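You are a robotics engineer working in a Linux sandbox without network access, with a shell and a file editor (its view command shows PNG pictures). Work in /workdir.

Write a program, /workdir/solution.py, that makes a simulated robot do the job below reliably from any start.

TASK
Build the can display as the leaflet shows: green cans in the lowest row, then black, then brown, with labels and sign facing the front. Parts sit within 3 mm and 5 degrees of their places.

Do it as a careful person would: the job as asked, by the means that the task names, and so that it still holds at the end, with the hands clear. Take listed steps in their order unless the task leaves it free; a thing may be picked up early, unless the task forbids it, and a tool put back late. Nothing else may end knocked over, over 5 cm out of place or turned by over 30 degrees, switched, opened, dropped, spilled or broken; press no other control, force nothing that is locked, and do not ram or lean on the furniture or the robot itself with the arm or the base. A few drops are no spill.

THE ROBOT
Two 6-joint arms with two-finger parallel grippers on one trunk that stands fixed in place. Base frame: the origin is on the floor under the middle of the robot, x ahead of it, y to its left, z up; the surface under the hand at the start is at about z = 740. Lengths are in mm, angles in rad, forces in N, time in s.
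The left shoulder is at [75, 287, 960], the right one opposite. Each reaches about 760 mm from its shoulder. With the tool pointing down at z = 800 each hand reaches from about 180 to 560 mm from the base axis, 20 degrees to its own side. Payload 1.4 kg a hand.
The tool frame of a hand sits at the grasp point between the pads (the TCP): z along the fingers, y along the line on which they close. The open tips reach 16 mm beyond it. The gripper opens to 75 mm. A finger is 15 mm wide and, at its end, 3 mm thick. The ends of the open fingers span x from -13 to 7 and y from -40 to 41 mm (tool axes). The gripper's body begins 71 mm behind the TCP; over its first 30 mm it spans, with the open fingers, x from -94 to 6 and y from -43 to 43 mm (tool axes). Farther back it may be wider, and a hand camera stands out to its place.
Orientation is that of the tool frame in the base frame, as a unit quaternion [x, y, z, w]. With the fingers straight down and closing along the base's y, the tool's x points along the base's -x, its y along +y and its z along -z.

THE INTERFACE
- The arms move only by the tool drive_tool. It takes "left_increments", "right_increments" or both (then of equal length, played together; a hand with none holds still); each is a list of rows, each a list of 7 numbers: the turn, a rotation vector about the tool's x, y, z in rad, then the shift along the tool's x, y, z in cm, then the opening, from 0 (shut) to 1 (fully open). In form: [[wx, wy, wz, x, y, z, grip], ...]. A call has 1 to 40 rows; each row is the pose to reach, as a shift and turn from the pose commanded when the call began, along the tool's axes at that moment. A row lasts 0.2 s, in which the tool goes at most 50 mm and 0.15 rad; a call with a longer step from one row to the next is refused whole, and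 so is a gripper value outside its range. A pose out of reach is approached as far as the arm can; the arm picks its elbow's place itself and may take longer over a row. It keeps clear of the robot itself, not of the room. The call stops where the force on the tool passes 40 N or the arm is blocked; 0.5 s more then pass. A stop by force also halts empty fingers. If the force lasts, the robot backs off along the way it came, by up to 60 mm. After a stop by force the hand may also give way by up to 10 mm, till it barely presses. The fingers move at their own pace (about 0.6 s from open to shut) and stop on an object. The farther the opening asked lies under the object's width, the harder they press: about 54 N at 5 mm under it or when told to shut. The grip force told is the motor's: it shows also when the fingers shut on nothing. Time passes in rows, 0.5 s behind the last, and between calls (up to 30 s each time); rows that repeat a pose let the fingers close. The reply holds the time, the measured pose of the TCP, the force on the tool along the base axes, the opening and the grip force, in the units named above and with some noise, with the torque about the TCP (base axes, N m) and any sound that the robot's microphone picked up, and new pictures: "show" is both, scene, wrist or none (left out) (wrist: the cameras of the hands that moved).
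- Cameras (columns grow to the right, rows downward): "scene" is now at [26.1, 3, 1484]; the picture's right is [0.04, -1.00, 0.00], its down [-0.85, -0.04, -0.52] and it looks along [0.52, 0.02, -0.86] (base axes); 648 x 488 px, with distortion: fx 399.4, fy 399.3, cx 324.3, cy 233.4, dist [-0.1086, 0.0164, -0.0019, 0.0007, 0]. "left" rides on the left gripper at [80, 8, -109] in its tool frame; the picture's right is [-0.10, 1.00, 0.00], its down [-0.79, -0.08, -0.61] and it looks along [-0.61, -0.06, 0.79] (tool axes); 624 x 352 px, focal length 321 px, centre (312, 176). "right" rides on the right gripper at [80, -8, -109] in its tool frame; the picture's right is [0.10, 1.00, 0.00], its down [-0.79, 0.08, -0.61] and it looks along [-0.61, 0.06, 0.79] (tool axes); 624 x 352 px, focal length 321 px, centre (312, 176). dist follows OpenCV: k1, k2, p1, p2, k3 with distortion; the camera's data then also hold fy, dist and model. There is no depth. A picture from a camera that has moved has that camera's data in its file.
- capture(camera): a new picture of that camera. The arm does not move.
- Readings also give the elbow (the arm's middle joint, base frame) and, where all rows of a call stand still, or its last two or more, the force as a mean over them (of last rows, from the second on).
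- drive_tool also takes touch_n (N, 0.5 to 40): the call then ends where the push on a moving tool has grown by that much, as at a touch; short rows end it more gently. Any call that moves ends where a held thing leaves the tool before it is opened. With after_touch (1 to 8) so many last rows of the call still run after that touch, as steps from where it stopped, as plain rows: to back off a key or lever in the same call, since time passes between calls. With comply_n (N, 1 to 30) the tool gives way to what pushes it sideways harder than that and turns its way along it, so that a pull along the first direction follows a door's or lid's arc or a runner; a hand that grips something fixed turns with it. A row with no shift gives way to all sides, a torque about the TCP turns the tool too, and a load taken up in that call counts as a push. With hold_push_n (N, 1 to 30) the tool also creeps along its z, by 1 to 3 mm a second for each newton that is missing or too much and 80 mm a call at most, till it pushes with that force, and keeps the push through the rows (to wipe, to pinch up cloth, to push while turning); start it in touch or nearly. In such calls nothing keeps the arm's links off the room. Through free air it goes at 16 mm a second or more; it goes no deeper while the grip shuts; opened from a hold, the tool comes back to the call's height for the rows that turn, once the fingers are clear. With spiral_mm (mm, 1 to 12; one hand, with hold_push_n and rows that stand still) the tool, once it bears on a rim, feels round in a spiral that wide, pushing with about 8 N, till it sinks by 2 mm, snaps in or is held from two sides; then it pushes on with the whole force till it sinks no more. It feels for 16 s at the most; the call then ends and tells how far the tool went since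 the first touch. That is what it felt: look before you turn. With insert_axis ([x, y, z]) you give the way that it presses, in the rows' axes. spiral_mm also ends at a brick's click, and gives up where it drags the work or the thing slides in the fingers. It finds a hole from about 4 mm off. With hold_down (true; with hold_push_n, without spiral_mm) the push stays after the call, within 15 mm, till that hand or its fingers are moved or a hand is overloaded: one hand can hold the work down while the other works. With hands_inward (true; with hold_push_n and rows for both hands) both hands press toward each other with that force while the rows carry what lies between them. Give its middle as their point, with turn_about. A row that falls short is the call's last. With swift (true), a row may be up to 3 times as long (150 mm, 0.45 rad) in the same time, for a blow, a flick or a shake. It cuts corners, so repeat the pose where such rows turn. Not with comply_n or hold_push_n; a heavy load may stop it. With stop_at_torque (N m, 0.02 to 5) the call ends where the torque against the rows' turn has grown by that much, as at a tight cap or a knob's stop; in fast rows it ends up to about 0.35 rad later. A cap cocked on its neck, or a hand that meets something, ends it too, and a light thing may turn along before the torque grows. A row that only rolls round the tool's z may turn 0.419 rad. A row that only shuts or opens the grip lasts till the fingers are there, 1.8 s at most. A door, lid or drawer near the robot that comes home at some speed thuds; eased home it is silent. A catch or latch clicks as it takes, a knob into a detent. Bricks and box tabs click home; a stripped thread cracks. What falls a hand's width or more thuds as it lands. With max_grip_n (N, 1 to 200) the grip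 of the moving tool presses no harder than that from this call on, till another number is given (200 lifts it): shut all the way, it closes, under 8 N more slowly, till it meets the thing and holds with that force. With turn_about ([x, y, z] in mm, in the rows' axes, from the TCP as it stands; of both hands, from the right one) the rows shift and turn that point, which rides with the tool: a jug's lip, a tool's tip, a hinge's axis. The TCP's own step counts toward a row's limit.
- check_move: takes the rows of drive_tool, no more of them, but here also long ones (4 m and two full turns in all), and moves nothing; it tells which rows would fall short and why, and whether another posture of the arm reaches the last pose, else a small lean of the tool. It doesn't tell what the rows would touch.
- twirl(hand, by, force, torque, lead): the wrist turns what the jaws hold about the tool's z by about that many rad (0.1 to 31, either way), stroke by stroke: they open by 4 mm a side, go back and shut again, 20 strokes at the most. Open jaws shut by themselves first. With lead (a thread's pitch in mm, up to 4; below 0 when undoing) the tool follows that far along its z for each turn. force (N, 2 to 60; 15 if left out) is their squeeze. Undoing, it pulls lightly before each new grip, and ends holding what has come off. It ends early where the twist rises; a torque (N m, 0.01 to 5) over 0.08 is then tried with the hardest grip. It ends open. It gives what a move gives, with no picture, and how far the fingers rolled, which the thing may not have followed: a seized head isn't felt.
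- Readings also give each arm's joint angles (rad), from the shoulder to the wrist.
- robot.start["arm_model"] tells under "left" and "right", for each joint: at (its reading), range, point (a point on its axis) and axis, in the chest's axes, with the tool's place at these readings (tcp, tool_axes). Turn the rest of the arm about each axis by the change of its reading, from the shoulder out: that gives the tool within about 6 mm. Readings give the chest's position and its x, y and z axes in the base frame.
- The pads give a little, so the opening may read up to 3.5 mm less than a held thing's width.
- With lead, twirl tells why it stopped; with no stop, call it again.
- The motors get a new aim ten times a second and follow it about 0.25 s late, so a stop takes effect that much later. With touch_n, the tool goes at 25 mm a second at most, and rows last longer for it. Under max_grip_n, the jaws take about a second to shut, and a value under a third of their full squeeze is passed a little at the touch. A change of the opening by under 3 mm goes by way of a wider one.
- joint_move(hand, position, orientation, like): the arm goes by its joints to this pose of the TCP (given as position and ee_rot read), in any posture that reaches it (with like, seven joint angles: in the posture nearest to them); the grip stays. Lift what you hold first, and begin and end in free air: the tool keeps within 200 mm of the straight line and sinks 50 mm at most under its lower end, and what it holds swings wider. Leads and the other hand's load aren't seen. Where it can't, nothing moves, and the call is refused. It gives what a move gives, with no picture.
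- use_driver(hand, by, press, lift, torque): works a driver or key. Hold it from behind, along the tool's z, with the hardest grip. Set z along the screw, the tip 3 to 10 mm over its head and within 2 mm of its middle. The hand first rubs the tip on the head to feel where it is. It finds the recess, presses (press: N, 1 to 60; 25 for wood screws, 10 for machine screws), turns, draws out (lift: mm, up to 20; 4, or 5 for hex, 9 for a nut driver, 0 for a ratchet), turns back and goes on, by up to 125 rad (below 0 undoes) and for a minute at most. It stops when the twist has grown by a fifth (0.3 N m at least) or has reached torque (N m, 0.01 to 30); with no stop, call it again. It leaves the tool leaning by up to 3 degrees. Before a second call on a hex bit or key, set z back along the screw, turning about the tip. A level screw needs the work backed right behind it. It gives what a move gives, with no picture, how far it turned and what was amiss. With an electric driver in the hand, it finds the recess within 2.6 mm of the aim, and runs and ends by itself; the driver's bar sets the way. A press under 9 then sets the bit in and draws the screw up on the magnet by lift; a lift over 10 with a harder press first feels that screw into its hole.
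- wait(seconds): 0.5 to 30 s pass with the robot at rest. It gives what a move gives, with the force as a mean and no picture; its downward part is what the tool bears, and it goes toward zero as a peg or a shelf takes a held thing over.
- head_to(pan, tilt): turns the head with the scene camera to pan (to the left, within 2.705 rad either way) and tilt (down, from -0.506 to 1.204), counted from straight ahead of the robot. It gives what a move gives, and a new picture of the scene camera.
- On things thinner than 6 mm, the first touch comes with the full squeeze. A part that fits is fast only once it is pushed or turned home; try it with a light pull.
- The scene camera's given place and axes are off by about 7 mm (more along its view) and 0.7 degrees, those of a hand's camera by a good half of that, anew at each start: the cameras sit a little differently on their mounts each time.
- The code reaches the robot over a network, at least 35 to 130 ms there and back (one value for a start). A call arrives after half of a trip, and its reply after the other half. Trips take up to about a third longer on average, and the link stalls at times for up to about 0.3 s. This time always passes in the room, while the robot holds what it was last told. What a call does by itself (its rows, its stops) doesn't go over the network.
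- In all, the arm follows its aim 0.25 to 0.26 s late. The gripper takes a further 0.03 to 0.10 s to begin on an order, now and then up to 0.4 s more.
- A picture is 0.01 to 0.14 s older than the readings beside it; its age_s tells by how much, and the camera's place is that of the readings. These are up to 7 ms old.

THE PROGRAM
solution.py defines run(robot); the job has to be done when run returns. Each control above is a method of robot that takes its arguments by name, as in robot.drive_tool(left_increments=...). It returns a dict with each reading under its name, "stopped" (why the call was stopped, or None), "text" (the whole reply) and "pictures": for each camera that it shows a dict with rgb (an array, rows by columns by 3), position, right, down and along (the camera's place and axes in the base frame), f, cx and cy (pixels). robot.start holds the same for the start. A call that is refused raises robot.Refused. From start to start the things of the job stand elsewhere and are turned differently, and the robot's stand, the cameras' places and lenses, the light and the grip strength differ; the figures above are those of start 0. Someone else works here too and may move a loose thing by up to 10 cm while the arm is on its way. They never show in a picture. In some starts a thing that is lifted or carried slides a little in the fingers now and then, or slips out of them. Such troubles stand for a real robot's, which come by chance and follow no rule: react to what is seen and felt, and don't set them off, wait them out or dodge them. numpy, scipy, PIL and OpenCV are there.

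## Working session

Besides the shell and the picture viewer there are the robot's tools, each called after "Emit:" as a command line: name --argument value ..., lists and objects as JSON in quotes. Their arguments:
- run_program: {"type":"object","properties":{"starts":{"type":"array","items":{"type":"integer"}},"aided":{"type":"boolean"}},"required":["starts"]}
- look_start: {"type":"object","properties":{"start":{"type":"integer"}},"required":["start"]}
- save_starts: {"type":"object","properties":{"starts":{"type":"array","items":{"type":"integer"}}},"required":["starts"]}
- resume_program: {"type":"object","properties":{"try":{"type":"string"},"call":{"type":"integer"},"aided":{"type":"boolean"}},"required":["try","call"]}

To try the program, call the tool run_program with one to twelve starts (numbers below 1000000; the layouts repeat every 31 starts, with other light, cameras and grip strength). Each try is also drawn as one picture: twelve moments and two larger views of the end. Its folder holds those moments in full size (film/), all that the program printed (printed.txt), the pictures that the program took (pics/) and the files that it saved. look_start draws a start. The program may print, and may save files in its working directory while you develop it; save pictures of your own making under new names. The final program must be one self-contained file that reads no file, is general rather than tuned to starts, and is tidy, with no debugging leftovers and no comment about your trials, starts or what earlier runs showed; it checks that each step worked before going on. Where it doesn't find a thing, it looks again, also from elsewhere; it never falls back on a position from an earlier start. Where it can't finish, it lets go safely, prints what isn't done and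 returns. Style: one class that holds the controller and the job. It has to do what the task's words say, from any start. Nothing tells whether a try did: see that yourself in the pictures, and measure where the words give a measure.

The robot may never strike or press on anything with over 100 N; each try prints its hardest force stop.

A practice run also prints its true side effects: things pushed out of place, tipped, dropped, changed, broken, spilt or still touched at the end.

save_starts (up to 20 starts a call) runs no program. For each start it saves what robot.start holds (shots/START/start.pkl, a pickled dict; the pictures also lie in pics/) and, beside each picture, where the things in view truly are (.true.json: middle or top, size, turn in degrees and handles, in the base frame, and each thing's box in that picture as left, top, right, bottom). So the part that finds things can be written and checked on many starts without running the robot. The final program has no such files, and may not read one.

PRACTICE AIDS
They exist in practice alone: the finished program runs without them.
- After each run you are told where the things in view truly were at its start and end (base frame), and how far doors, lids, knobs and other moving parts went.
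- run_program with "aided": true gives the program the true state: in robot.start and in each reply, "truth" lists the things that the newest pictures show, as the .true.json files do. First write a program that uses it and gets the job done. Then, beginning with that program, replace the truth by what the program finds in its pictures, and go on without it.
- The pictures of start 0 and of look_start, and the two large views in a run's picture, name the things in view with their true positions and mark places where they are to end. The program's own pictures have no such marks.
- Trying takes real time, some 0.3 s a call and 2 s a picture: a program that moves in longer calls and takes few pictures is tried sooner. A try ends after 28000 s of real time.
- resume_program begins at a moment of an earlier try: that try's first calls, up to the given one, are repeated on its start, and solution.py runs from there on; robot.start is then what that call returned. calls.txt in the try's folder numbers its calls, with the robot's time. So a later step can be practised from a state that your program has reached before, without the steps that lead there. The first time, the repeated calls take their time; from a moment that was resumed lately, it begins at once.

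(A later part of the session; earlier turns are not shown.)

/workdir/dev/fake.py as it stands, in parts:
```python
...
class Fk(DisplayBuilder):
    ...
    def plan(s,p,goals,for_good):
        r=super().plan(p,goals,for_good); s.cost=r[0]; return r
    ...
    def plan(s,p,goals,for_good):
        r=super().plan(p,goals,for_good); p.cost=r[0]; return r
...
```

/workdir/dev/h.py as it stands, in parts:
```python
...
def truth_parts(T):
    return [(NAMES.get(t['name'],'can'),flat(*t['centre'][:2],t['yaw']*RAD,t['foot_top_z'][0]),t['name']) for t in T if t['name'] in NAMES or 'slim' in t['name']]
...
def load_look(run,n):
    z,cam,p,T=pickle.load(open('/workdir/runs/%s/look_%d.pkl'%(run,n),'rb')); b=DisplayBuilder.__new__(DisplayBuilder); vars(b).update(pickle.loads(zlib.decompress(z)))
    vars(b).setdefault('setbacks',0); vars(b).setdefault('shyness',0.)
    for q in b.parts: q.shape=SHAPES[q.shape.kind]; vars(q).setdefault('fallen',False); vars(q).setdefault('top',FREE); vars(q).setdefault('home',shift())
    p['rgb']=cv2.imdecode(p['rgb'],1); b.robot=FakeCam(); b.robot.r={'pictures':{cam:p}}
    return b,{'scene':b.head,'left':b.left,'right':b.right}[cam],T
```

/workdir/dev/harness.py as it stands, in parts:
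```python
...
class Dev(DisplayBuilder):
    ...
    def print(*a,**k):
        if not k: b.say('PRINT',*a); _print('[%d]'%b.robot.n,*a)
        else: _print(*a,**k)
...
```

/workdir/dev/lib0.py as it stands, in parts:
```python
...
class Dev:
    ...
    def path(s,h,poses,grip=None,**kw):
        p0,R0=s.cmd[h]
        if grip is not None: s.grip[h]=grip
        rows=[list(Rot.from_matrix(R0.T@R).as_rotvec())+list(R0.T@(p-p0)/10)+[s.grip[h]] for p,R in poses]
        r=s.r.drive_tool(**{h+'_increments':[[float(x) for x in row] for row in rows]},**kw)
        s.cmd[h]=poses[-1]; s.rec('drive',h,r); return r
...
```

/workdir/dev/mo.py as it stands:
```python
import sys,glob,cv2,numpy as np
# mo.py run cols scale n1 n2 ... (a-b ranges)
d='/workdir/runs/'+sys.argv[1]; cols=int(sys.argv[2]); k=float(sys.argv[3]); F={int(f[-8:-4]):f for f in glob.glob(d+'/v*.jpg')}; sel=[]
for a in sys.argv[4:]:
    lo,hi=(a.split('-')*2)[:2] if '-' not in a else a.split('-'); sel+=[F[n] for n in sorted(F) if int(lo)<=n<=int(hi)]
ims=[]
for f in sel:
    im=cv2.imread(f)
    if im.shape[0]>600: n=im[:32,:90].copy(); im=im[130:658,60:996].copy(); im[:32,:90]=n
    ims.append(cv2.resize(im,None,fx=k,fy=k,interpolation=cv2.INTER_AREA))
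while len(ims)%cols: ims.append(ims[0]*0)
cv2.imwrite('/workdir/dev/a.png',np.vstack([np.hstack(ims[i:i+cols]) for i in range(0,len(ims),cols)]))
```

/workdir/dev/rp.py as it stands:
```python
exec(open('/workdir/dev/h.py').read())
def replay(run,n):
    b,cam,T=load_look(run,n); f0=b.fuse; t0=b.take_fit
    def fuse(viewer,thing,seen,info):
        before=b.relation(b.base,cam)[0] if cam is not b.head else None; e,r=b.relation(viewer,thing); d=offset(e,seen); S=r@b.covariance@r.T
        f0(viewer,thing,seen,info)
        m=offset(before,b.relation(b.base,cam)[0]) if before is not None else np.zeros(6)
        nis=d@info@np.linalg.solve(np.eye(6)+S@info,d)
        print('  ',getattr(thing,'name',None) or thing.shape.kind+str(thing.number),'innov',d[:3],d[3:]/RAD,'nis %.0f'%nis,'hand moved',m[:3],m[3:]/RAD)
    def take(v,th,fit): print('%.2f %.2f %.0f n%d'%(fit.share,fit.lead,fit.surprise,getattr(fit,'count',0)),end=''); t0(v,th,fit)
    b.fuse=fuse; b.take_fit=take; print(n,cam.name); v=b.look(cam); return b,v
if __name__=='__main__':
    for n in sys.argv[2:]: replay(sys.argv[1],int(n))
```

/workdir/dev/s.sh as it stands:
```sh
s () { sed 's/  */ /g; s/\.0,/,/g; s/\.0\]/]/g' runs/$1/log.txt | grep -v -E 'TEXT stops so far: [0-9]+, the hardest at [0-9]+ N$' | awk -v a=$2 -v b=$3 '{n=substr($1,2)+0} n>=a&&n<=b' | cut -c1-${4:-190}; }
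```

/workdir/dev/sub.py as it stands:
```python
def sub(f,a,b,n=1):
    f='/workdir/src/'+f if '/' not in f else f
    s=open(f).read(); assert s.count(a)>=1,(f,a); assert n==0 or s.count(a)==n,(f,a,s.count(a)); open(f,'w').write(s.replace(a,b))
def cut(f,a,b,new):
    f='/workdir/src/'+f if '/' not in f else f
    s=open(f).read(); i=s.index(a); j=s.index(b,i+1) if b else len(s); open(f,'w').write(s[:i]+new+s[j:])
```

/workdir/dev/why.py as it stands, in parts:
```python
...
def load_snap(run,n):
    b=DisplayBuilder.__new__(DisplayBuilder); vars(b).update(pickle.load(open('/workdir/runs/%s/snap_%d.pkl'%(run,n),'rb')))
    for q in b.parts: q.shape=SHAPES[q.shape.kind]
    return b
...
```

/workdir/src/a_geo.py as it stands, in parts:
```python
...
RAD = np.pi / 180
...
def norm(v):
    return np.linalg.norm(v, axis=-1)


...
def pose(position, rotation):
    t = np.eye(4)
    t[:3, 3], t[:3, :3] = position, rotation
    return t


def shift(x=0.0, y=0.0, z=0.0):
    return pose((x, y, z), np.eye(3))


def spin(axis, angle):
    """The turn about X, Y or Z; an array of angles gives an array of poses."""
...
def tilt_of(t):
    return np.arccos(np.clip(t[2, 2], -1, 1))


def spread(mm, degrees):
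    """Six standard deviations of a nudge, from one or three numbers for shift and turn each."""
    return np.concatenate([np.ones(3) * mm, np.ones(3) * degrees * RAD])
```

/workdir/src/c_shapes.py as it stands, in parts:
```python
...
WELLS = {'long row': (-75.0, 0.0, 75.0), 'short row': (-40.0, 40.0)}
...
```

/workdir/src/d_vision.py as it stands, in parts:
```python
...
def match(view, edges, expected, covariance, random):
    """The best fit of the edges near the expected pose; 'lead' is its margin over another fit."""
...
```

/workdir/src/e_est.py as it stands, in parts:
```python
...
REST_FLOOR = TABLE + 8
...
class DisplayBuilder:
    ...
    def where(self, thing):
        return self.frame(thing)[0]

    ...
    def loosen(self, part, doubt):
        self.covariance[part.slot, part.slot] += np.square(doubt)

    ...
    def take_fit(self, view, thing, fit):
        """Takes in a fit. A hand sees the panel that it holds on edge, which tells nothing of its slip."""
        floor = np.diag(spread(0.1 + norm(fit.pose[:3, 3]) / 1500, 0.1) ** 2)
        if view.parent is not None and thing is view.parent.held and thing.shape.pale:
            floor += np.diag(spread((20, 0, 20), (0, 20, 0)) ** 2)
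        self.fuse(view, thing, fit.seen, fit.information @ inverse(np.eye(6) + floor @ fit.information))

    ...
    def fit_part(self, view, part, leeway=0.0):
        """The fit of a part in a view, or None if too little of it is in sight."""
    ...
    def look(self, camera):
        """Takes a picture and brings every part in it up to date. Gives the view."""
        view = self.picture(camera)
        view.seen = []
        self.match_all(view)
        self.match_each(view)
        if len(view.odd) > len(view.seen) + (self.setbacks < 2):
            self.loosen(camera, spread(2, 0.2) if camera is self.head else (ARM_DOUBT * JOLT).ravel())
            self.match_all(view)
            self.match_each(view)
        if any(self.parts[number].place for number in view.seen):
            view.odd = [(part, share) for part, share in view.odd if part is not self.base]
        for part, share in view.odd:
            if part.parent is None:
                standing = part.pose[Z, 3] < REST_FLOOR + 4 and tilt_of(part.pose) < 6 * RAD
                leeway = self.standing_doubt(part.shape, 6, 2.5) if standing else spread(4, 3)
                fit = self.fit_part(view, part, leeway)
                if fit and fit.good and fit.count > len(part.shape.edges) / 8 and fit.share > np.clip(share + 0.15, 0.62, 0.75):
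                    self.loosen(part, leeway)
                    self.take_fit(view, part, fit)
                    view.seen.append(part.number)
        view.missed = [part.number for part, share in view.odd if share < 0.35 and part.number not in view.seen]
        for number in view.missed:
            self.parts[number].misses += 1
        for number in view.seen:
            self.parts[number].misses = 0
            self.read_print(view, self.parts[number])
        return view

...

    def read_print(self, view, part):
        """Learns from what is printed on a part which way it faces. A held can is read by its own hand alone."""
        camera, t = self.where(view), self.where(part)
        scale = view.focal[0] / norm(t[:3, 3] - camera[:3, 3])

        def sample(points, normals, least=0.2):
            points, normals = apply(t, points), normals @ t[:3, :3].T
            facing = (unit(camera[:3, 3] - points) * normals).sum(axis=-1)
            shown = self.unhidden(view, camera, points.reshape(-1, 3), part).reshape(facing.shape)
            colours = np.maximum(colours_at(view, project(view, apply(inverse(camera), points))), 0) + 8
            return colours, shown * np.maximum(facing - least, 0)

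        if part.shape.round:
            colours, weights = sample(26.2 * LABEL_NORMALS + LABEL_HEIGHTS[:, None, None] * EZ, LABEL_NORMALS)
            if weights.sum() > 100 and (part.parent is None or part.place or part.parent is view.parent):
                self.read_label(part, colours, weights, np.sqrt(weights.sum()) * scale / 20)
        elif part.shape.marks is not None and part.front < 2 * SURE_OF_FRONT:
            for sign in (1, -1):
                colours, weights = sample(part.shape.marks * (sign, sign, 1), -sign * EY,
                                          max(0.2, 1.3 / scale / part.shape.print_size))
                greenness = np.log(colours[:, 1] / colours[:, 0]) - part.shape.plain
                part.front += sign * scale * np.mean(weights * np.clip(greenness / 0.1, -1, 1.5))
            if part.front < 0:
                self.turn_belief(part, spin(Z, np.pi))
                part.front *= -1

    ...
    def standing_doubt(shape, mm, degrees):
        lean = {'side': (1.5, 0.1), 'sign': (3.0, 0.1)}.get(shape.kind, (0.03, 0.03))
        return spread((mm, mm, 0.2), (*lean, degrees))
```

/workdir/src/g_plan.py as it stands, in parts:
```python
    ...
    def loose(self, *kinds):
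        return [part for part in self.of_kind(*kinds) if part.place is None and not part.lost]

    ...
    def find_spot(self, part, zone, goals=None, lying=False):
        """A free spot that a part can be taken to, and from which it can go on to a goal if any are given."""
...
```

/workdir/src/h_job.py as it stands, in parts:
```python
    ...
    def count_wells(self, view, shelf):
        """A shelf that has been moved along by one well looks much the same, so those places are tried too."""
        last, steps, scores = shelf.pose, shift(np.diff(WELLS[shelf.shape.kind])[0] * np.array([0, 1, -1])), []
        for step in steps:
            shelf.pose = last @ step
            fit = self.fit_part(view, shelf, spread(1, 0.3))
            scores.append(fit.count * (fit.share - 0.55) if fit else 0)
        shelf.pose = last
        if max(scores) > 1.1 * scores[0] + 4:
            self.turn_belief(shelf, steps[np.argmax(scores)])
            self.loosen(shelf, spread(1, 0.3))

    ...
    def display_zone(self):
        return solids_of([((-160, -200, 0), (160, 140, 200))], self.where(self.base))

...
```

```bash
cd /workdir; cat > dev/t2.py <<'E'
exec(open('dev/sub.py').read())
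sub('src/h_job.py',"""        last, steps, scores = shelf.pose, shift(np.diff(WELLS[shelf.shape.kind])[0] * np.array([0, 1, -1])), []
""","""        last, pitch = shelf.pose, np.diff(WELLS[shelf.shape.kind])[0]
        steps, scores = [shift(), shift(pitch), shift(-pitch)], []
""")
sub('src/e_est.py',"""                if fit and fit.good and fit.count > len(part.shape.edges) / 8 and fit.share > np.clip(share + 0.15, 0.62, 0.75):
""","""                enough = len(part.shape.edges) / (4 if part is self.base else 8)
                if fit and fit.good and fit.count > enough and fit.share > np.clip(share + 0.15, 0.62, 0.75):
""")
E
python dev/t2.py; cat > dev/t1.py <<'E'
exec(open('/workdir/dev/h.py').read())
import re
for run in sorted(glob.glob('/workdir/runs/042_start*')):
    run=os.path.basename(run); L=sorted(int(re.findall(r'look_(\d+)',f)[0]) for f in glob.glob('/workdir/runs/%s/look_*.pkl'%run)); o=[]
    for l in open('/workdir/runs/%s/log.txt'%run):
        m=re.match(r'\[(\d+) .*reach (\w+) (long|shor)(\d+)',l)
        if not m: continue
        n=next((x for x in L if x>int(m[1])),None)
        if n is None: continue
        b,cam,T=load_look(run,n)
        if cam.name!=m[2]: continue
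        v=b.look(cam); p=b.parts[int(m[4])]
        if p.number not in v.seen: o.append('%d:unseen'%n); continue
        f0=b.fit_part; S=[]
        def fp(v,p,*a):
            f=f0(v,p,*a); S.append(f.count*(f.share-.55) if f else 0); return f
        b.fit_part=fp; a=p.pose.copy(); b.count_wells(v,p)
        o.append('%d:%s%s'%(n,'/'.join('%.0f'%s for s in S),'' if np.allclose(a,p.pose) else ' SWITCH'))
    print(run,*o,flush=True)
E
time python dev/t1.py
```

```text
042_start100 168:60/5/18 199:102/47/-4 214:63/23/13 243:60/-10/12
042_start105 29:73/9/28
042_start111 29:unseen 32:77/28/37 45:76/-2/31 58:56/19/20 261:75/5/29 319:72/6/27 354:66/-14/17
042_start124 29:unseen 32:72/27/31 183:72/24/5 215:76/27/-2 248:68/-6/-7 264:67/19/-24
042_start127 29:46/86/19 SWITCH 45:76/26/12 60:65/-13/4 214:45/84/19 SWITCH
042_start132 29:73/-1/28 42:74/3/30 187:61/-8/24 217:73/-3/27
042_start135 171:71/10/26 209:70/25/13 241:83/-6/-5 262:66/-16/16
042_start137 39:72/11/28 52:63/15/-7 70:96/9/33 90:47/18/18 415:72/8/28 442:54/20/16 492:62/-14/14
042_start140 29:75/25/39 42:70/13/23 189:70/14/23 220:66/5/24 255:44/-1/-8 272:64/-9/14
042_start141 29:74/27/13 42:74/-0/28 84:59/15/-30 228:76/-0/30 259:69/24/-2 290:62/15/-21
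042_start143 162:74/28/31 192:86/-8/34 208:77/28/18 238:69/-24/18
042_start95 29:73/13/31 42:73/7/29 57:84/-1/-7 206:71/1/24 235:76/-3/30 262:74/27/-16
real	0m14.110s
user	0m25.875s
sys	0m0.261s
```

```bash
cd /workdir; . dev/s.sh; grep -n -E 'STEP|Setback' runs/042_start137/log.txt | head -20; s 042_start137 60 175 200 | head -60
```

```text
2:[32 71s] STEP set_base
14:[78 163s] PRINT Setback: no clear way for the left arm
41:[179 324s] STEP left side
106:[307 535s] PRINT Setback: the left side did not go in
143:[380 663s] STEP right side
155:[410 718s] STEP lowest shelf
170:[437 766s] STEP middle shelf
185:[487 853s] STEP top shelf
198:[522 920s] STEP sign
216:[556 976s] STEP brown can 1 of the top row
229:[588 1036s] STEP brown can 2 of the top row
245:[617 1091s] STEP black can 1 of the middle row
256:[648 1149s] STEP black can 2 of the middle row
270:[676 1210s] STEP black can 3 of the middle row
285:[702 1262s] STEP green can 1 of the lowest row
297:[729 1315s] STEP green can 2 of the lowest row
309:[754 1364s] STEP green can 3 of the lowest row
[66 145s] let go shor3 est [524.4 323.7 740.1] yaw 107.9 tilt 0.2 TRUE [526, 327, 746] -71.0 0 z[740, 752]
[67 145s] shunt long2 [662.5 320.4] 132 tilt 0
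[67 145s] reach left long2 est [424.8 289. 739.9] yaw 97.0 tilt 0.0 TRUE [426, 291, 746] 98.0 0 z[740, 752] grasp 105 [37.5 0. 22.2] tilt 30
[76 160s] shut 18.8 off [-1.5 0.2 -2.7] [ 0. -0.1 -0.1]
[78 163s] PRINT Setback: no clear way for the left arm
[85 177s] let go long2 est [423.3 276.7 740.1] yaw 97.7 tilt 0.3 TRUE [424, 279, 746] 98.0 0 z[740, 752]
[87 177s] shunt long2 [678.5 360.7] 152 tilt 0
[87 177s] reach left long2 est [423. 277.1 740. ] yaw 97.7 tilt 0.1 TRUE [424, 279, 746] 98.0 0 z[740, 752] grasp 14 [ 0. 0. 17.9] tilt 40
[93 196s] shut 59.6 off [-0.1 1.7 -1.2] [-0.2 0.2 0.1]
[101 220s] let go long2 est [681. 360.7 742.9] yaw 151.8 tilt 0.9 TRUE [680, 365, 746] 152.0 0 z[740, 752]
[102 220s] reach right base0 est [409. -16.6 740. ] yaw 92.4 tilt 0.0 TRUE [412, -15, 752] 93.0 0 z[740, 765] grasp 18 [-127.5 -40. 28.4] tilt 40
[111 241s] lined 3 [-0.5 -0.2 0.5] [ 0.4 -0.1 0.5] [412, -15, 752] 93.0 0 z[740, 765]
[112 241s] look right 3 seen; long2*0.29/1.00/2
[112 241s] lined 0 [-0.4 0.1 1. ] [ 0.5 -0.1 0.5] [412, -15, 752] 93.0 0 z[740, 765]
[115 246s] shut 14.8 off [-2.2 -0.1 -1.2] [ 0.2 -0.3 0. ]
[115 246s] drag 25 [406. 27.] 177
[119 250s] look right 2 seen; shor3*0.33/0.14/2
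[129 258s] look right 3 seen; long2*0.32/1.00/0
[138 266s] dragged base0 est [406.6 20.1 740. ] yaw -177.6 tilt 0.0 TRUE [409, 20, 752] -177.0 0 z[740, 765]
[139 266s] look scene 9 seen; side5*0.41/0.21/0 side4*0.37/1.00/0 can14*0.29/0.14/0
[141 274s] reach left base0 est [406.1 19.1 740.1] yaw -177.8 tilt 0.0 TRUE [409, 20, 752] -177.0 0 z[740, 765] grasp 82 [127.5 40. 29.2] tilt 30
[144 283s] look left 6 seen; can8*0.45/1.00/0 can11*0.50/1.00/2
[148 289s] lined 2 [ 0.6 0. -0.5] [ 0.6 -1. 0.2] [409, 20, 752] -177.0 0 z[740, 765]
[150 291s] lined 1 [0.9 0.4 0.3] [ 0.5 -1.1 -0.6] [409, 20, 752] -177.0 0 z[740, 765]
[153 296s] shut 15.0 off [-0.9 0.5 -0.1] [-0.1 -0.3 -0. ]
[153 296s] drag 27 [366. 0.] -90
[169 310s] look left 2 seen; long2*0.03/1.00/0
[171 312s] look left 3 seen; long2*0.28/1.00/1
[173 313s] look left 3 seen; base0*0.85/0.06/3 long2*0.37/0.09/3
```

```bash
cd /workdir; . dev/s.sh; s 042_start137 173 380 200 | grep -v lined | head -70
```

```text
[173 313s] look left 3 seen; base0*0.85/0.06/3 long2*0.37/0.09/3
[176 317s] dragged base0 est [364.5 -15.9 740. ] yaw -88.9 tilt 0.0 TRUE [352, -19, 752] -88.0 0 z[740, 765]
[177 317s] look scene 13 seen; can14*0.29/1.00/3
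[179 324s] STEP left side
[181 324s] reach right side5 est [ 434.2 -188.6 747.9] yaw 1.1 tilt 0.2 TRUE [437, -190, 835] 2.0 0 z[748, 923] grasp 4 [33. 0. 70.] tilt 40
[184 333s] look right 6 seen; long2*0.17/1.00/0
[187 339s] shut 8.4 off [-1.3 -0. -0.2] [-0.2 -0.1 -0. ]
[189 342s] look right 4 seen; side5:0.83/1.00/0 long2*0.15/0.15/3
[189 342s] insert left side
[191 351s] post [-58.7 294.5 127.7] cpu 0.1
[193 351s] look right 3 seen; side5:0.72/1.00/1
[199 359s] look right 3 seen; side5:0.81/1.00/1
[202 365s] look right 3 seen; base0*0.72/0.02/4 side5:0.78/1.00/6
[205 370s] look right 3 seen; base0*0.61/0.02/6 side5:0.80/1.00/2
[205 370s] miss side5 10.8 5.9 0.0 [-10.6 -1.1 2.8] [-0.1 1.7 -0. ] [352, 95, 842] 2.0 2 z[751, 932]
[205 370s] work False (7.7 -0.5 4.6|-0 -5 -0) (-10.6 -1.0 5.9|-0 2 -0) [352, 95, 842] 2.0 2 z[751, 932]
[210 378s] look right 3 seen; side5:0.79/1.00/2
[215 384s] look right 3 seen; side5:0.77/1.00/2
[220 393s] look right 3 seen; base0*0.72/0.02/5 side5:0.79/1.00/2
[223 398s] look right 3 seen; base0*0.88/0.02/3 side5:0.78/1.00/2
[223 398s] miss side5 10.2 4.4 0.0 [-10.1 -1. 2.2] [-0.5 1.2 0. ] [351, 96, 841] 2.0 1 z[751, 931]
[223 398s] work False (8.1 -1.1 4.2|-1 -5 -0) (-10.1 -1.0 4.4|-0 1 0) [351, 96, 841] 2.0 1 z[751, 931]
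[227 405s] look right 3 seen; side5:0.76/1.00/2
[230 408s] look right 3 seen; side5:0.76/1.00/1
[233 414s] look right 3 seen; side5:0.81/1.00/3
[236 418s] look right 3 seen; base0*0.60/0.05/5 side5:0.82/1.00/3
[236 418s] miss side5 10.2 3.7 0.0 [-10.2 -0.8 1.8] [-0.3 1.1 -0. ] [351, 95, 840] 2.0 1 z[751, 930]
[236 418s] work False (8.0 -1.0 4.5|-0 -5 -0) (-10.2 -0.8 3.7|-0 1 -0) [351, 95, 840] 2.0 1 z[751, 930]
[240 425s] look right 3 seen; side5:0.75/1.00/1
[244 429s] look right 3 seen; side5:0.73/1.00/1
[247 435s] look right 3 seen; base0*0.72/0.05/5 side5:0.81/1.00/2
[250 440s] look right 3 seen; base0*0.86/0.00/4 side5:0.75/1.00/1
[250 440s] miss side5 10.8 4.6 0.1 [-10.7 -1. 2.1] [-0.5 1.3 -0.1] [351, 96, 841] 2.0 1 z[751, 931]
[250 440s] work False (7.1 -1.0 3.5|-0 -5 -0) (-10.6 -0.8 4.5|-0 1 -0) [351, 96, 841] 2.0 1 z[751, 931]
[254 456s] post [-54.5 294.5 133.1] cpu 0.1
[256 456s] look right 3 seen; side5:0.72/1.00/2
[262 464s] look right 3 seen; side5:0.72/1.00/2
[266 472s] look right 3 seen; side5:0.82/1.00/3
[268 476s] look left 5 seen; side5:0.83/1.00/0 can12*0.33/1.00/2
[269 476s] look right 3 seen; base0*0.85/0.01/3 side5:0.75/1.00/2
[269 476s] miss side5 10.4 3.6 0.1 [-10.3 -1.5 1.5] [-0.6 1.1 -0.1] [351, 96, 841] 2.0 1 z[751, 930]
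[269 476s] work False (6.1 -1.5 2.8|-0 -5 0) (-10.2 -1.4 3.6|-1 1 -0) [351, 96, 841] 2.0 1 z[751, 930]
[273 483s] look right 3 seen; side5:0.75/1.00/1
[278 489s] look right 3 seen; side5:0.75/1.00/1
[281 495s] look right 3 seen; base0*0.93/0.00/4 side5:0.85/1.00/2
[283 500s] look left 5 seen; side5:0.84/1.00/1 can12*0.31/1.00/2
[284 500s] look right 3 seen; base0*0.62/0.03/5 side5:0.78/1.00/1
[284 500s] miss side5 10.6 3.5 0.1 [-10.3 -1.8 1.4] [-0.6 1.1 -0.1] [351, 96, 841] 2.0 1 z[751, 930]
[284 500s] work False (5.7 -1.5 2.8|-1 -5 -0) (-10.3 -1.6 3.4|-1 1 -0) [351, 96, 841] 2.0 1 z[751, 930]
[304 531s] look right 3 seen; base0*0.89/0.00/3 side5:0.81/1.00/2
[306 535s] look left 5 seen; side5:0.81/1.00/0 can12*0.25/1.00/3
[307 535s] look right 3 seen; base0*0.60/0.05/5 side5:0.71/1.00/1
[307 535s] miss side5 11.0 3.8 0.1 [-10.8 -1.7 1.6] [-0.3 1.2 -0.1] [351, 95, 841] 2.0 1 z[751, 930]
[307 535s] work False (5.6 -1.7 2.7|-1 -5 0) (-10.7 -1.4 3.8|-0 1 -0) [351, 95, 841] 2.0 1 z[751, 930]
[307 535s] PRINT Setback: the left side did not go in
[308 535s] look right 3 seen; base0*0.60/0.02/5 side5:0.74/1.00/1
[309 539s] insert panel
[312 554s] post [-64.5 293.1 133.8] cpu 0.1
[314 554s] look right 6 seen; long2*0.25/1.00/2 side5:0.75/1.00/1
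[319 560s] look right 5 seen; long2*0.14/1.00/1 side5:0.76/1.00/1
[322 567s] look right 4 seen; side5:0.82/1.00/0 long2*0.17/0.08/5
[325 572s] look right 4 seen; side5:0.81/1.00/0 long2*0.24/0.21/5
[325 572s] miss side5 1.6 -0.2 0.1 [-0.3 -1.3 -0.3] [-0.1 0. -0.1] [437, -193, 835] 2.0 1 z[748, 923]
[325 572s] work True (4.0 -2.8 3.2|-1 -4 1) (-0.3 -1.1 -0.3|-0 0 -0) [437, -193, 835] 2.0 1 z[748, 923]
[327 577s] let go side5 est [ 432.9 -190.7 747.6] yaw 1.0 tilt 0.1 TRUE [437, -192, 835] 2.0 0 z[748, 923]
[329 577s] reach right side5 est [ 433.4 -190.9 748.1] yaw 1.3 tilt 0.5 TRUE [437, -192, 835] 2.0 0 z[748, 923] grasp 4 [33. 0. 70.] tilt 40
[333 587s] look right 6 seen; long2*0.15/1.00/3
[338 593s] look right 6 seen; long2*0.11/1.00/0 base0*0.99/0.04/3
[341 600s] shut 8.4 off [ 2.1 -1. 1.6] [0.1 0.3 0.1]
[343 602s] look right 4 seen; side5:0.84/1.00/1 long2*0.21/0.09/3
```

```bash
cd /workdir; python dev/rp.py 042_start137 171 173 176 177 179 192 2>&1 | grep -E '^[0-9]{3} |base'; python dev/mo.py 042_start137 2 0.7 176 177 179 192 204 205
```

```text
171 left
0.87 0.19 12 n86   base0 innov [-2.74 10.45  6.64] [ 0.33  3.18 -2.41] nis 13 hand moved [ 1.3   0.24 -0.58] [ 1.43  0.93 -3.66]
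173 left
176 left
   base0 innov [-0.68 -0.26 -1.75] [-0.33 -0.05  0.17] nis 1 hand moved [ 0.29 -0.68 -0.5 ] [ 0.13 -0.08  0.13]
0.58 1.00 5 n119   base0 innov [ 6.8  -1.06 -0.39] [-0.02 -0.11  1.14] nis 5 hand moved [-0.32  6.13 -0.35] [0.51 0.09 0.99]
177 scene
0.60 1.00 3 n243   base0 innov [-0.15 -3.02  0.2 ] [ 0.02 -0.01 -0.01] nis 3 hand moved [0. 0. 0.] [0. 0. 0.]
179 scene
0.71 1.00 0 n487   base0 innov [-0.17 -0.65  0.39] [ 0.1  -0.01 -0.05] nis 0 hand moved [0. 0. 0.] [0. 0. 0.]
192 left
0.57 1.00 0 n338   base0 innov [1.23 0.42 0.98] [ 0.07 -0.15  0.02] nis 0 hand moved [ 0.61 -0.04  0.06] [ 0.01  0.14 -0.01]
```

View /workdir/dev/a.png

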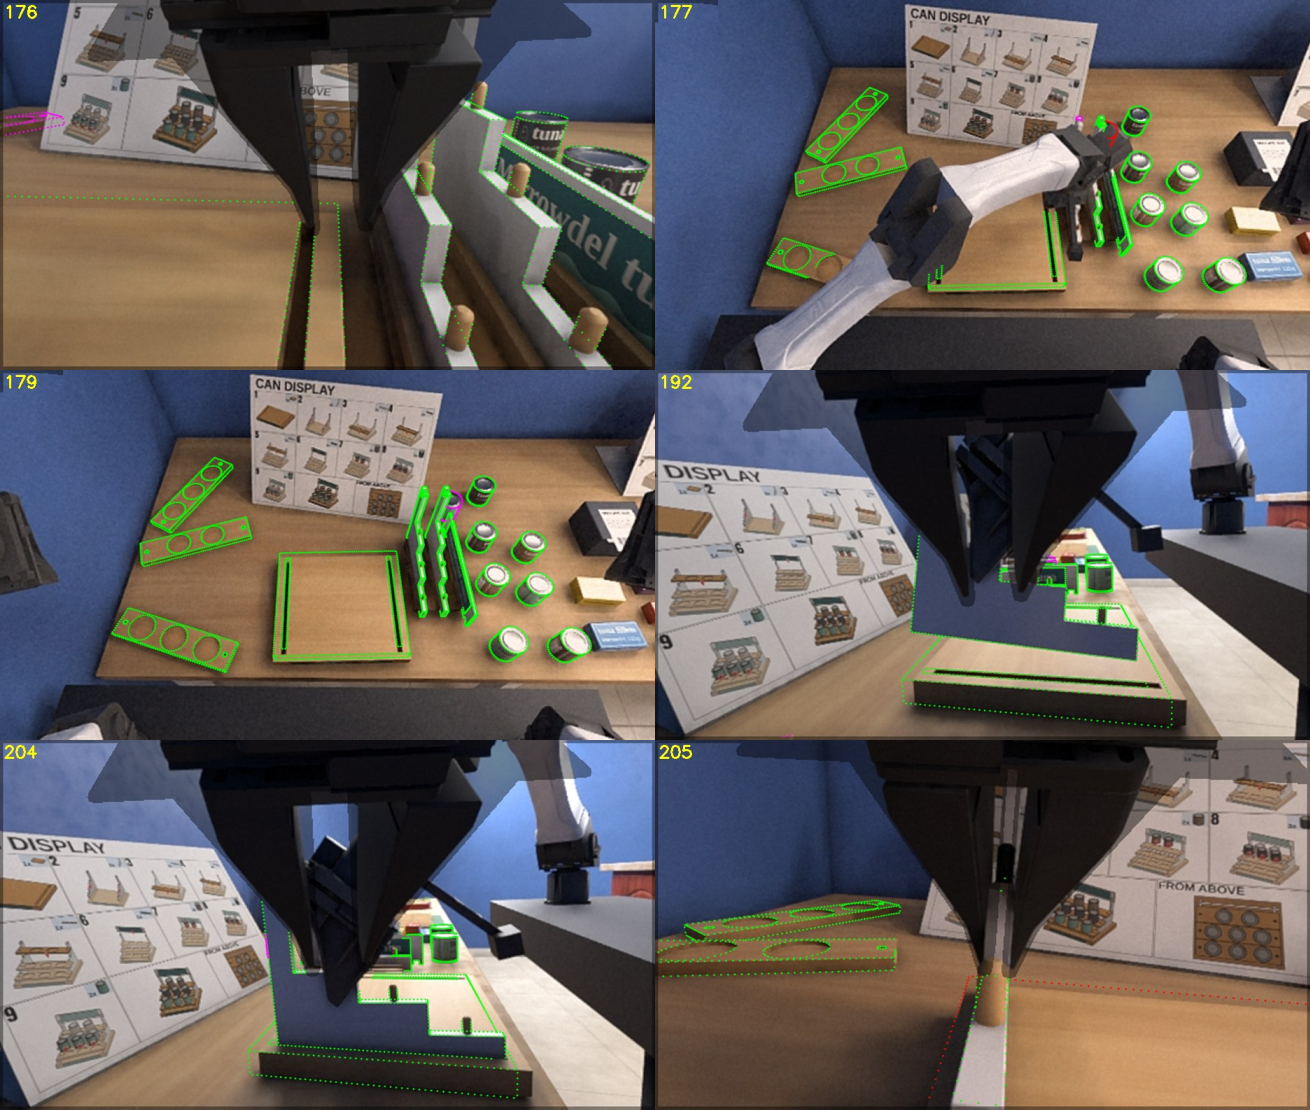

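```bash
cd /workdir; cat > dev/t2.py <<'E'
exec(open('dev/sub.py').read())
cut('src/e_est.py',"        if any(self.parts[number].place for number in view.seen):\n","        view.missed = ",'''        fixed = self.base if any(self.parts[number].place for number in view.seen) else None
        view.odd = [(part, share) for part, share in view.odd if part is not fixed]
        for part, share in view.odd + view.weak:
            if part.parent is None and part is not fixed:
                self.match_wider(view, part, share)
''')
sub('src/e_est.py',"        view.seen = []\n","        view.seen, view.weak = [], []\n")
sub('src/e_est.py',"""                    view.seen.append(part.number)
                elif fit:
""","""                    view.seen.append(part.number)
                    view.weak += [(part, fit.share)] * int(fit.share < 0.75 and not part.shape.round)
                elif fit:
""")
sub('src/e_est.py',"""    def read_print(self, view, part):
""",'''    def match_wider(self, view, part, share):
        """Takes a loose part to have shifted a little if it then fits much better."""
        standing = part.pose[Z, 3] < REST_FLOOR + 4 and tilt_of(part.pose) < 6 * RAD
        leeway = self.standing_doubt(part.shape, 6, 2.5) if standing else spread(4, 3)
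        fit, enough = self.fit_part(view, part, leeway), len(part.shape.edges) / (4 if part is self.base else 8)
        least = share + 0.15 if part.number in view.seen else np.clip(share + 0.15, 0.62, 0.75)
        if fit and fit.good and fit.count > enough and fit.share > least:
            self.loosen(part, leeway)
            self.take_fit(view, part, fit)
            view.seen = sorted({*view.seen, part.number})

    def read_print(self, view, part):
''')
E
python dev/t2.py; cat > dev/t1.py <<'E'
exec(open('/workdir/dev/h.py').read())
import re,random
def one(run,n,verb=False):
    b,cam,T=load_look(run,n); m0=b.match_wider; f0=b.fit_part; last=[None]
    def fp(*a): last[0]=f0(*a); return last[0]
    b.fit_part=fp
    def err(p):
        w=b.where(p); c=[t for k,t,nn in truth_parts(T) if k==p.shape.kind]
        if not c: return np.zeros(2)
        t=min(c,key=lambda t:norm(t[:3,3]-w[:3,3])); return (w-t)[:2,3]
    def mw(v,p,share):
        was=p.number in v.seen; e0=err(p); a=p.pose.copy(); m0(v,p,share); f=last[0]
        moved=norm((p.pose-a)[:3,3])
        if was and (moved>0.01 or verb): print(run,n,cam.name,p.shape.kind,p.number,'%.2f -> %.2f/%.2f n%d'%(share,f.share,f.lead,f.count) if f else None,'moved %.1f'%moved,e0.round(1),err(p).round(1),flush=True)
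    b.match_wider=mw; t=time.process_time(); b.look(cam); return time.process_time()-t
if sys.argv[1]=='a':
    for n in (176,177,179,192,204): one('042_start137',n,True)
F=[f for f in sorted(glob.glob('/workdir/runs/042_start*/look_*.pkl')) if '127' not in f.split('/')[3]]
random.seed(0); random.shuffle(F); F=F[:400] if sys.argv[1]=='a' else F[400:800]; tt=[]
for f in F: tt.append(one(f.split('/')[3],int(re.findall(r'look_(\d+)',f)[0])))
print(np.mean(tt),np.max(tt))
E
export OMP_NUM_THREADS=1 OPENBLAS_NUM_THREADS=1; (python dev/t1.py a > /tmp/a.txt 2>&1 & python dev/t1.py b > /tmp/b.txt 2>&1; wait); cat /tmp/a.txt /tmp/b.txt
```

```text
042_start137 176 left base 0 0.58 -> 0.92/0.30 n114 moved 0.0 [12.5  3.1] [12.5  3.1]
042_start137 177 scene long row 2 0.68 -> 0.69/1.00 n323 moved 0.0 [ 1.7 -0.1] [ 1.7 -0.1]
042_start137 177 scene short row 3 0.73 -> 0.74/1.00 n273 moved 0.0 [1.4 1.6] [1.4 1.6]
042_start137 177 scene base 0 0.60 -> 0.89/1.00 n242 moved 11.1 [10.8  3.1] [-0.3  2.9]
042_start137 177 scene sign 6 0.74 -> 0.76/1.00 n194 moved 0.0 [-3.   1.2] [-3.   1.2]
042_start137 177 scene side 4 0.66 -> 0.66/0.30 n173 moved 0.0 [-3.   1.3] [-3.   1.3]
042_start137 177 scene long row 1 0.74 -> 0.74/1.00 n132 moved 0.0 [1.8 3.6] [1.8 3.6]
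042_start137 179 scene base 0 0.71 -> 0.92/0.19 n487 moved 11.0 [10.6  3.1] [-0.4  3. ]
042_start137 179 scene long row 2 0.70 -> 0.70/1.00 n323 moved 0.0 [ 1.7 -0.2] [ 1.7 -0.2]
042_start137 179 scene sign 6 0.72 -> 0.74/1.00 n308 moved 0.0 [-2.9  1.2] [-2.9  1.2]
042_start137 179 scene short row 3 0.72 -> 0.74/1.00 n273 moved 0.0 [1.5 1.6] [1.5 1.6]
042_start137 192 left base 0 0.57 -> 0.80/0.21 n329 moved 10.8 [10.5  2.9] [-0.2  2.1]
042_start137 192 left sign 6 0.67 -> 0.68/1.00 n84 moved 0.0 [-3.  2.] [-3.  2.]
042_start137 192 left side 4 0.66 -> 0.71/1.00 n45 moved 0.0 [-2.9  2.1] [-2.9  2.1]
042_start137 204 left base 0 0.54 -> 0.75/0.18 n318 moved 10.6 [10.6  3. ] [-0.1  3.1]
042_start137 204 left sign 6 0.72 -> 0.72/1.00 n59 moved 0.0 [-3.   1.9] [-3.   1.9]
042_start137 204 left side 4 0.59 -> 0.61/1.00 n36 moved 0.0 [-3.  2.] [-3.  2.]
042_start137 179 scene base 0 0.71 -> 0.92/0.19 n487 moved 11.0 [10.6  3.1] [-0.4  3. ]
042_start137 268 left base 0 0.50 -> 0.70/0.19 n314 moved 10.7 [10.4  3.6] [-0.3  3.2]
042_start105 170 scene base 0 0.69 -> 0.87/1.00 n376 moved 6.5 [8.  0.3] [ 1.5 -0.3]
042_start137 235 left base 0 0.50 -> 0.72/0.18 n312 moved 10.4 [10.6  3.2] [0.1 3.3]
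042_start137 232 left base 0 0.60 -> 0.80/0.19 n352 moved 10.5 [10.6  3.1] [0.1 3.1]
042_start124 146 scene side 4 0.55 -> 0.77/0.31 n353 moved 2.5 [-4.3 -4.3] [-4.4 -6.8]
042_start135 98 scene sign 6 0.58 -> 0.78/1.00 n306 moved 2.5 [6.9 3.7] [7.6 1.3]
042_start137 198 left base 0 0.59 -> 0.85/0.24 n335 moved 10.1 [10.6  2.9] [0.5 2.7]
042_start137 239 left base 0 0.56 -> 0.82/0.25 n331 moved 10.6 [10.5  3.2] [-0.   3.2]
042_start137 243 left base 0 0.60 -> 0.85/0.24 n335 moved 10.6 [10.5  3.3] [-0.1  3.3]
0.32730476428000044 0.9940914989999996
042_start137 297 left base 0 0.58 -> 0.85/0.22 n333 moved 11.5 [9.4 3.7] [-2.   2.5]
042_start137 354 left base 0 0.59 -> 0.79/0.19 n342 moved 11.6 [8.3 3. ] [-3.3  3. ]
042_start137 226 left base 0 0.58 -> 0.84/0.26 n335 moved 10.2 [10.6  3.1] [0.4 3. ]
042_start137 346 left base 0 0.59 -> 0.83/0.23 n329 moved 11.0 [8.3 3. ] [-2.7  2.6]
0.3313538737475002 0.9702738639999922
```

```bash
cd /workdir; export OMP_NUM_THREADS=1 OPENBLAS_NUM_THREADS=1; cat > dev/t1.py <<'E'
exec(open('dev/why.py').read().split('if __name__')[0])
b=load_snap('042_start132',242)
p,=b.loose('short row'); goal=b.where(b.base)@b.places[4].pose; goals=[goal,goal@spin(Z,np.pi)]
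for sb in range(5):
    b.setbacks=sb; r=b.find_spot(p,b.display_zone(),goals); print(sb,b.plan(p,goals,True)[0],r[0],None if r[1] is None else r[1][:2,3])
E
(python dev/t1.py > /tmp/a.txt 2>&1 & python dev/fake.py 14 18 2 > /tmp/b.txt 2>&1; wait); cat /tmp/a.txt; tail -20 /tmp/b.txt
```

```text
0 inf inf None
1 inf inf None
2 inf 19.113916158170863 [502.12 299.51]
3 inf 15.467068454097554 [509.84 306.81]
4 inf 17.392037978062515 [494.43 285.71]
  File "<string>", line 2418, in persist
  File "<string>", line 2276, in set_base
  File "/workdir/dev/fake.py", line 24, in shunt
    def shunt(s,p,spot): s.log.append('[shunt(%.0f,%.0f)>(%.0f,%.0f)'%(*s.where(p)[:2,3],*spot[:2,3])); super().shunt(p,spot); s.log[-1]+=']'
                                                                                                        ~~~~~~~~~~~~~^^^^^^^^
  File "<string>", line 2141, in shunt
  File "/workdir/dev/fake.py", line 34, in pick
    def pick(s,h,p,g,*a): super().pick(h,p,g,*a); s.log[-1]+='$%.0f'%s.plan_cost
                          ~~~~~~~~~~~~^^^^^^^^^^
  File "<string>", line 2072, in pick
  File "/workdir/dev/fake.py", line 23, in reach_for
    s.target=GRASPS[p.shape.kind].widths[g]; s.log.append('%s:%s/%.0f'%(h.name[0].upper(),nm(p),180-tilt_of(GRASPS[p.shape.kind].tools[g])/RAD)); super().reach_for(h,p,g)
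                                                                                                                                                  ~~~~~~~~~~~~~~~~~^^^^^^^
  File "<string>", line 2041, in reach_for
  File "<string>", line 1947, in count_wells
  File "<string>", line 1124, in fit_part
  File "<string>", line 986, in where
  File "<string>", line 979, in frame
AttributeError: 'types.SimpleNamespace' object has no attribute 'pose'
 3s cpu, 4 s, 2 looks: [shunt(308,307)>(257,328) L:lo3/0
```

```bash
cd /workdir; export OMP_NUM_THREADS=1 OPENBLAS_NUM_THREADS=1; sed -i 's/^    def shunt(s,p,spot): s.log.append/    def count_wells(s,*a): pass\n&/' dev/fake.py; (python dev/fake.py 14 12 8 > /tmp/a.txt 2>&1 & python dev/fake.py 14 18 2 > /tmp/b.txt 2>&1; wait); cut -c1-400 /tmp/a.txt /tmp/b.txt; cat dev/mk.sh; rm -rf runs/03[0-9]_* runs/040_* runs/041_*; ls runs | head -50 | tr '\n' ' '; df -h . | tail -1; bash dev/mk.sh "LIMIT=70
def main(b): b.build()"; tail -3 solution.py
```

```text
12 OK 39s cpu, 422 s, 108 looks: [shunt(370,334)>(376,382) L:lo7/0$2] R:ba0/30 drag(366,57,173) L:ba0/40 drag(366,21,-90) | R:si1/40$5 | R:si2/40$4 | L:lo7/0$2 | L:lo3/0$2 | L:sh11/10$4 | [shunt(356,-236)>(386,-236) R:si14/0$3] R:si14/35$6 | R:ca13/40$8 | R:ca12/40$11 | R:ca10/30$4 | R:ca9/30$5 | [shunt(227,-414)>(236,-414) R:ca8/0$3] R:ca8/10$7 | R:ca6/30$6 | R:ca5/20$6 | R:ca4/10$9
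8 OK 30s cpu, 396 s, 99 looks: [shunt(506,302)>(506,344) L:lo7/10$1] R:ba0/40 drag(458,24,-86) R:ba0/30 drag(378,0,-90) | R:si1/40$5 | R:si2/40$4 | L:lo3/0$2 | L:lo7/10$2 | [shunt(702,264)>(512,300) L:sh11/40$8] L:sh11/10$3 | R:si14/35$6 | R:ca12/50$7 | R:ca13/50$10 | R:ca8/30$4 | R:ca9/30$5 | R:ca10/40$5 | R:ca4/20$3 | R:ca5/20$6 | R:ca6/30$6
18 OK 33s cpu, 423 s, 111 looks: [shunt(247,347)>(262,397) L:lo3/10$2] [shunt(401,356)>(431,491) L:lo7/30$9] [shunt(543,333)>(492,353) L:sh11/10$2] L:ba0/40 drag(366,87,-90) | L:si1/35$6 | R:si2/35$4 | L:lo3/0$2 | L:lo7/40$7 | L:sh11/10$2 | [shunt(321,-176)>(391,-172) R:si14/0$3] R:si14/40$9 | R:ca12/40$7 | R:ca13/40$8 | R:ca10/40$5 | R:ca9/30$4 | [shunt(224,-364)>(237,-361) R:ca8/0$5] R:ca8/10$9 
2 OK 22s cpu, 415 s, 102 looks: [shunt(308,307)>(257,328) L:lo3/0$2] [shunt(434,315)>(434,338) L:lo7/0$1] [shunt(595,251)>(592,283) L:sh11/30$12] L:ba0/30 drag(366,0,-90) | R:si1/40$5 | R:si2/40$4 | L:lo7/0$2 | L:lo3/0$2 | L:sh11/30$6 | R:si14/30$5 | R:ca12/40$8 | R:ca13/40$5 | R:ca9/30$4 | R:ca10/30$6 | R:ca8/10$11 | R:ca5/20$3 | R:ca4/10$8 | [shunt(655,-300)>(500,-369) R:ca6/30$3] R:ca6/20$3
#!/bin/bash
# usage: mk.sh 'python code defining main(b) [and SNAP]'
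cd /workdir; { cat src/*.py dev/harness.py; echo "$1"; } > solution.py; python3 -m py_compile solution.py
042_start100 042_start105 042_start111 042_start124 042_start127 042_start132 042_start135 042_start137 042_start140 042_start141 042_start143 042_start95 /dev/vda        252G   19G   63G  23% /
    r.drive_tool=g
LIMIT=70
def main(b): b.build()
```

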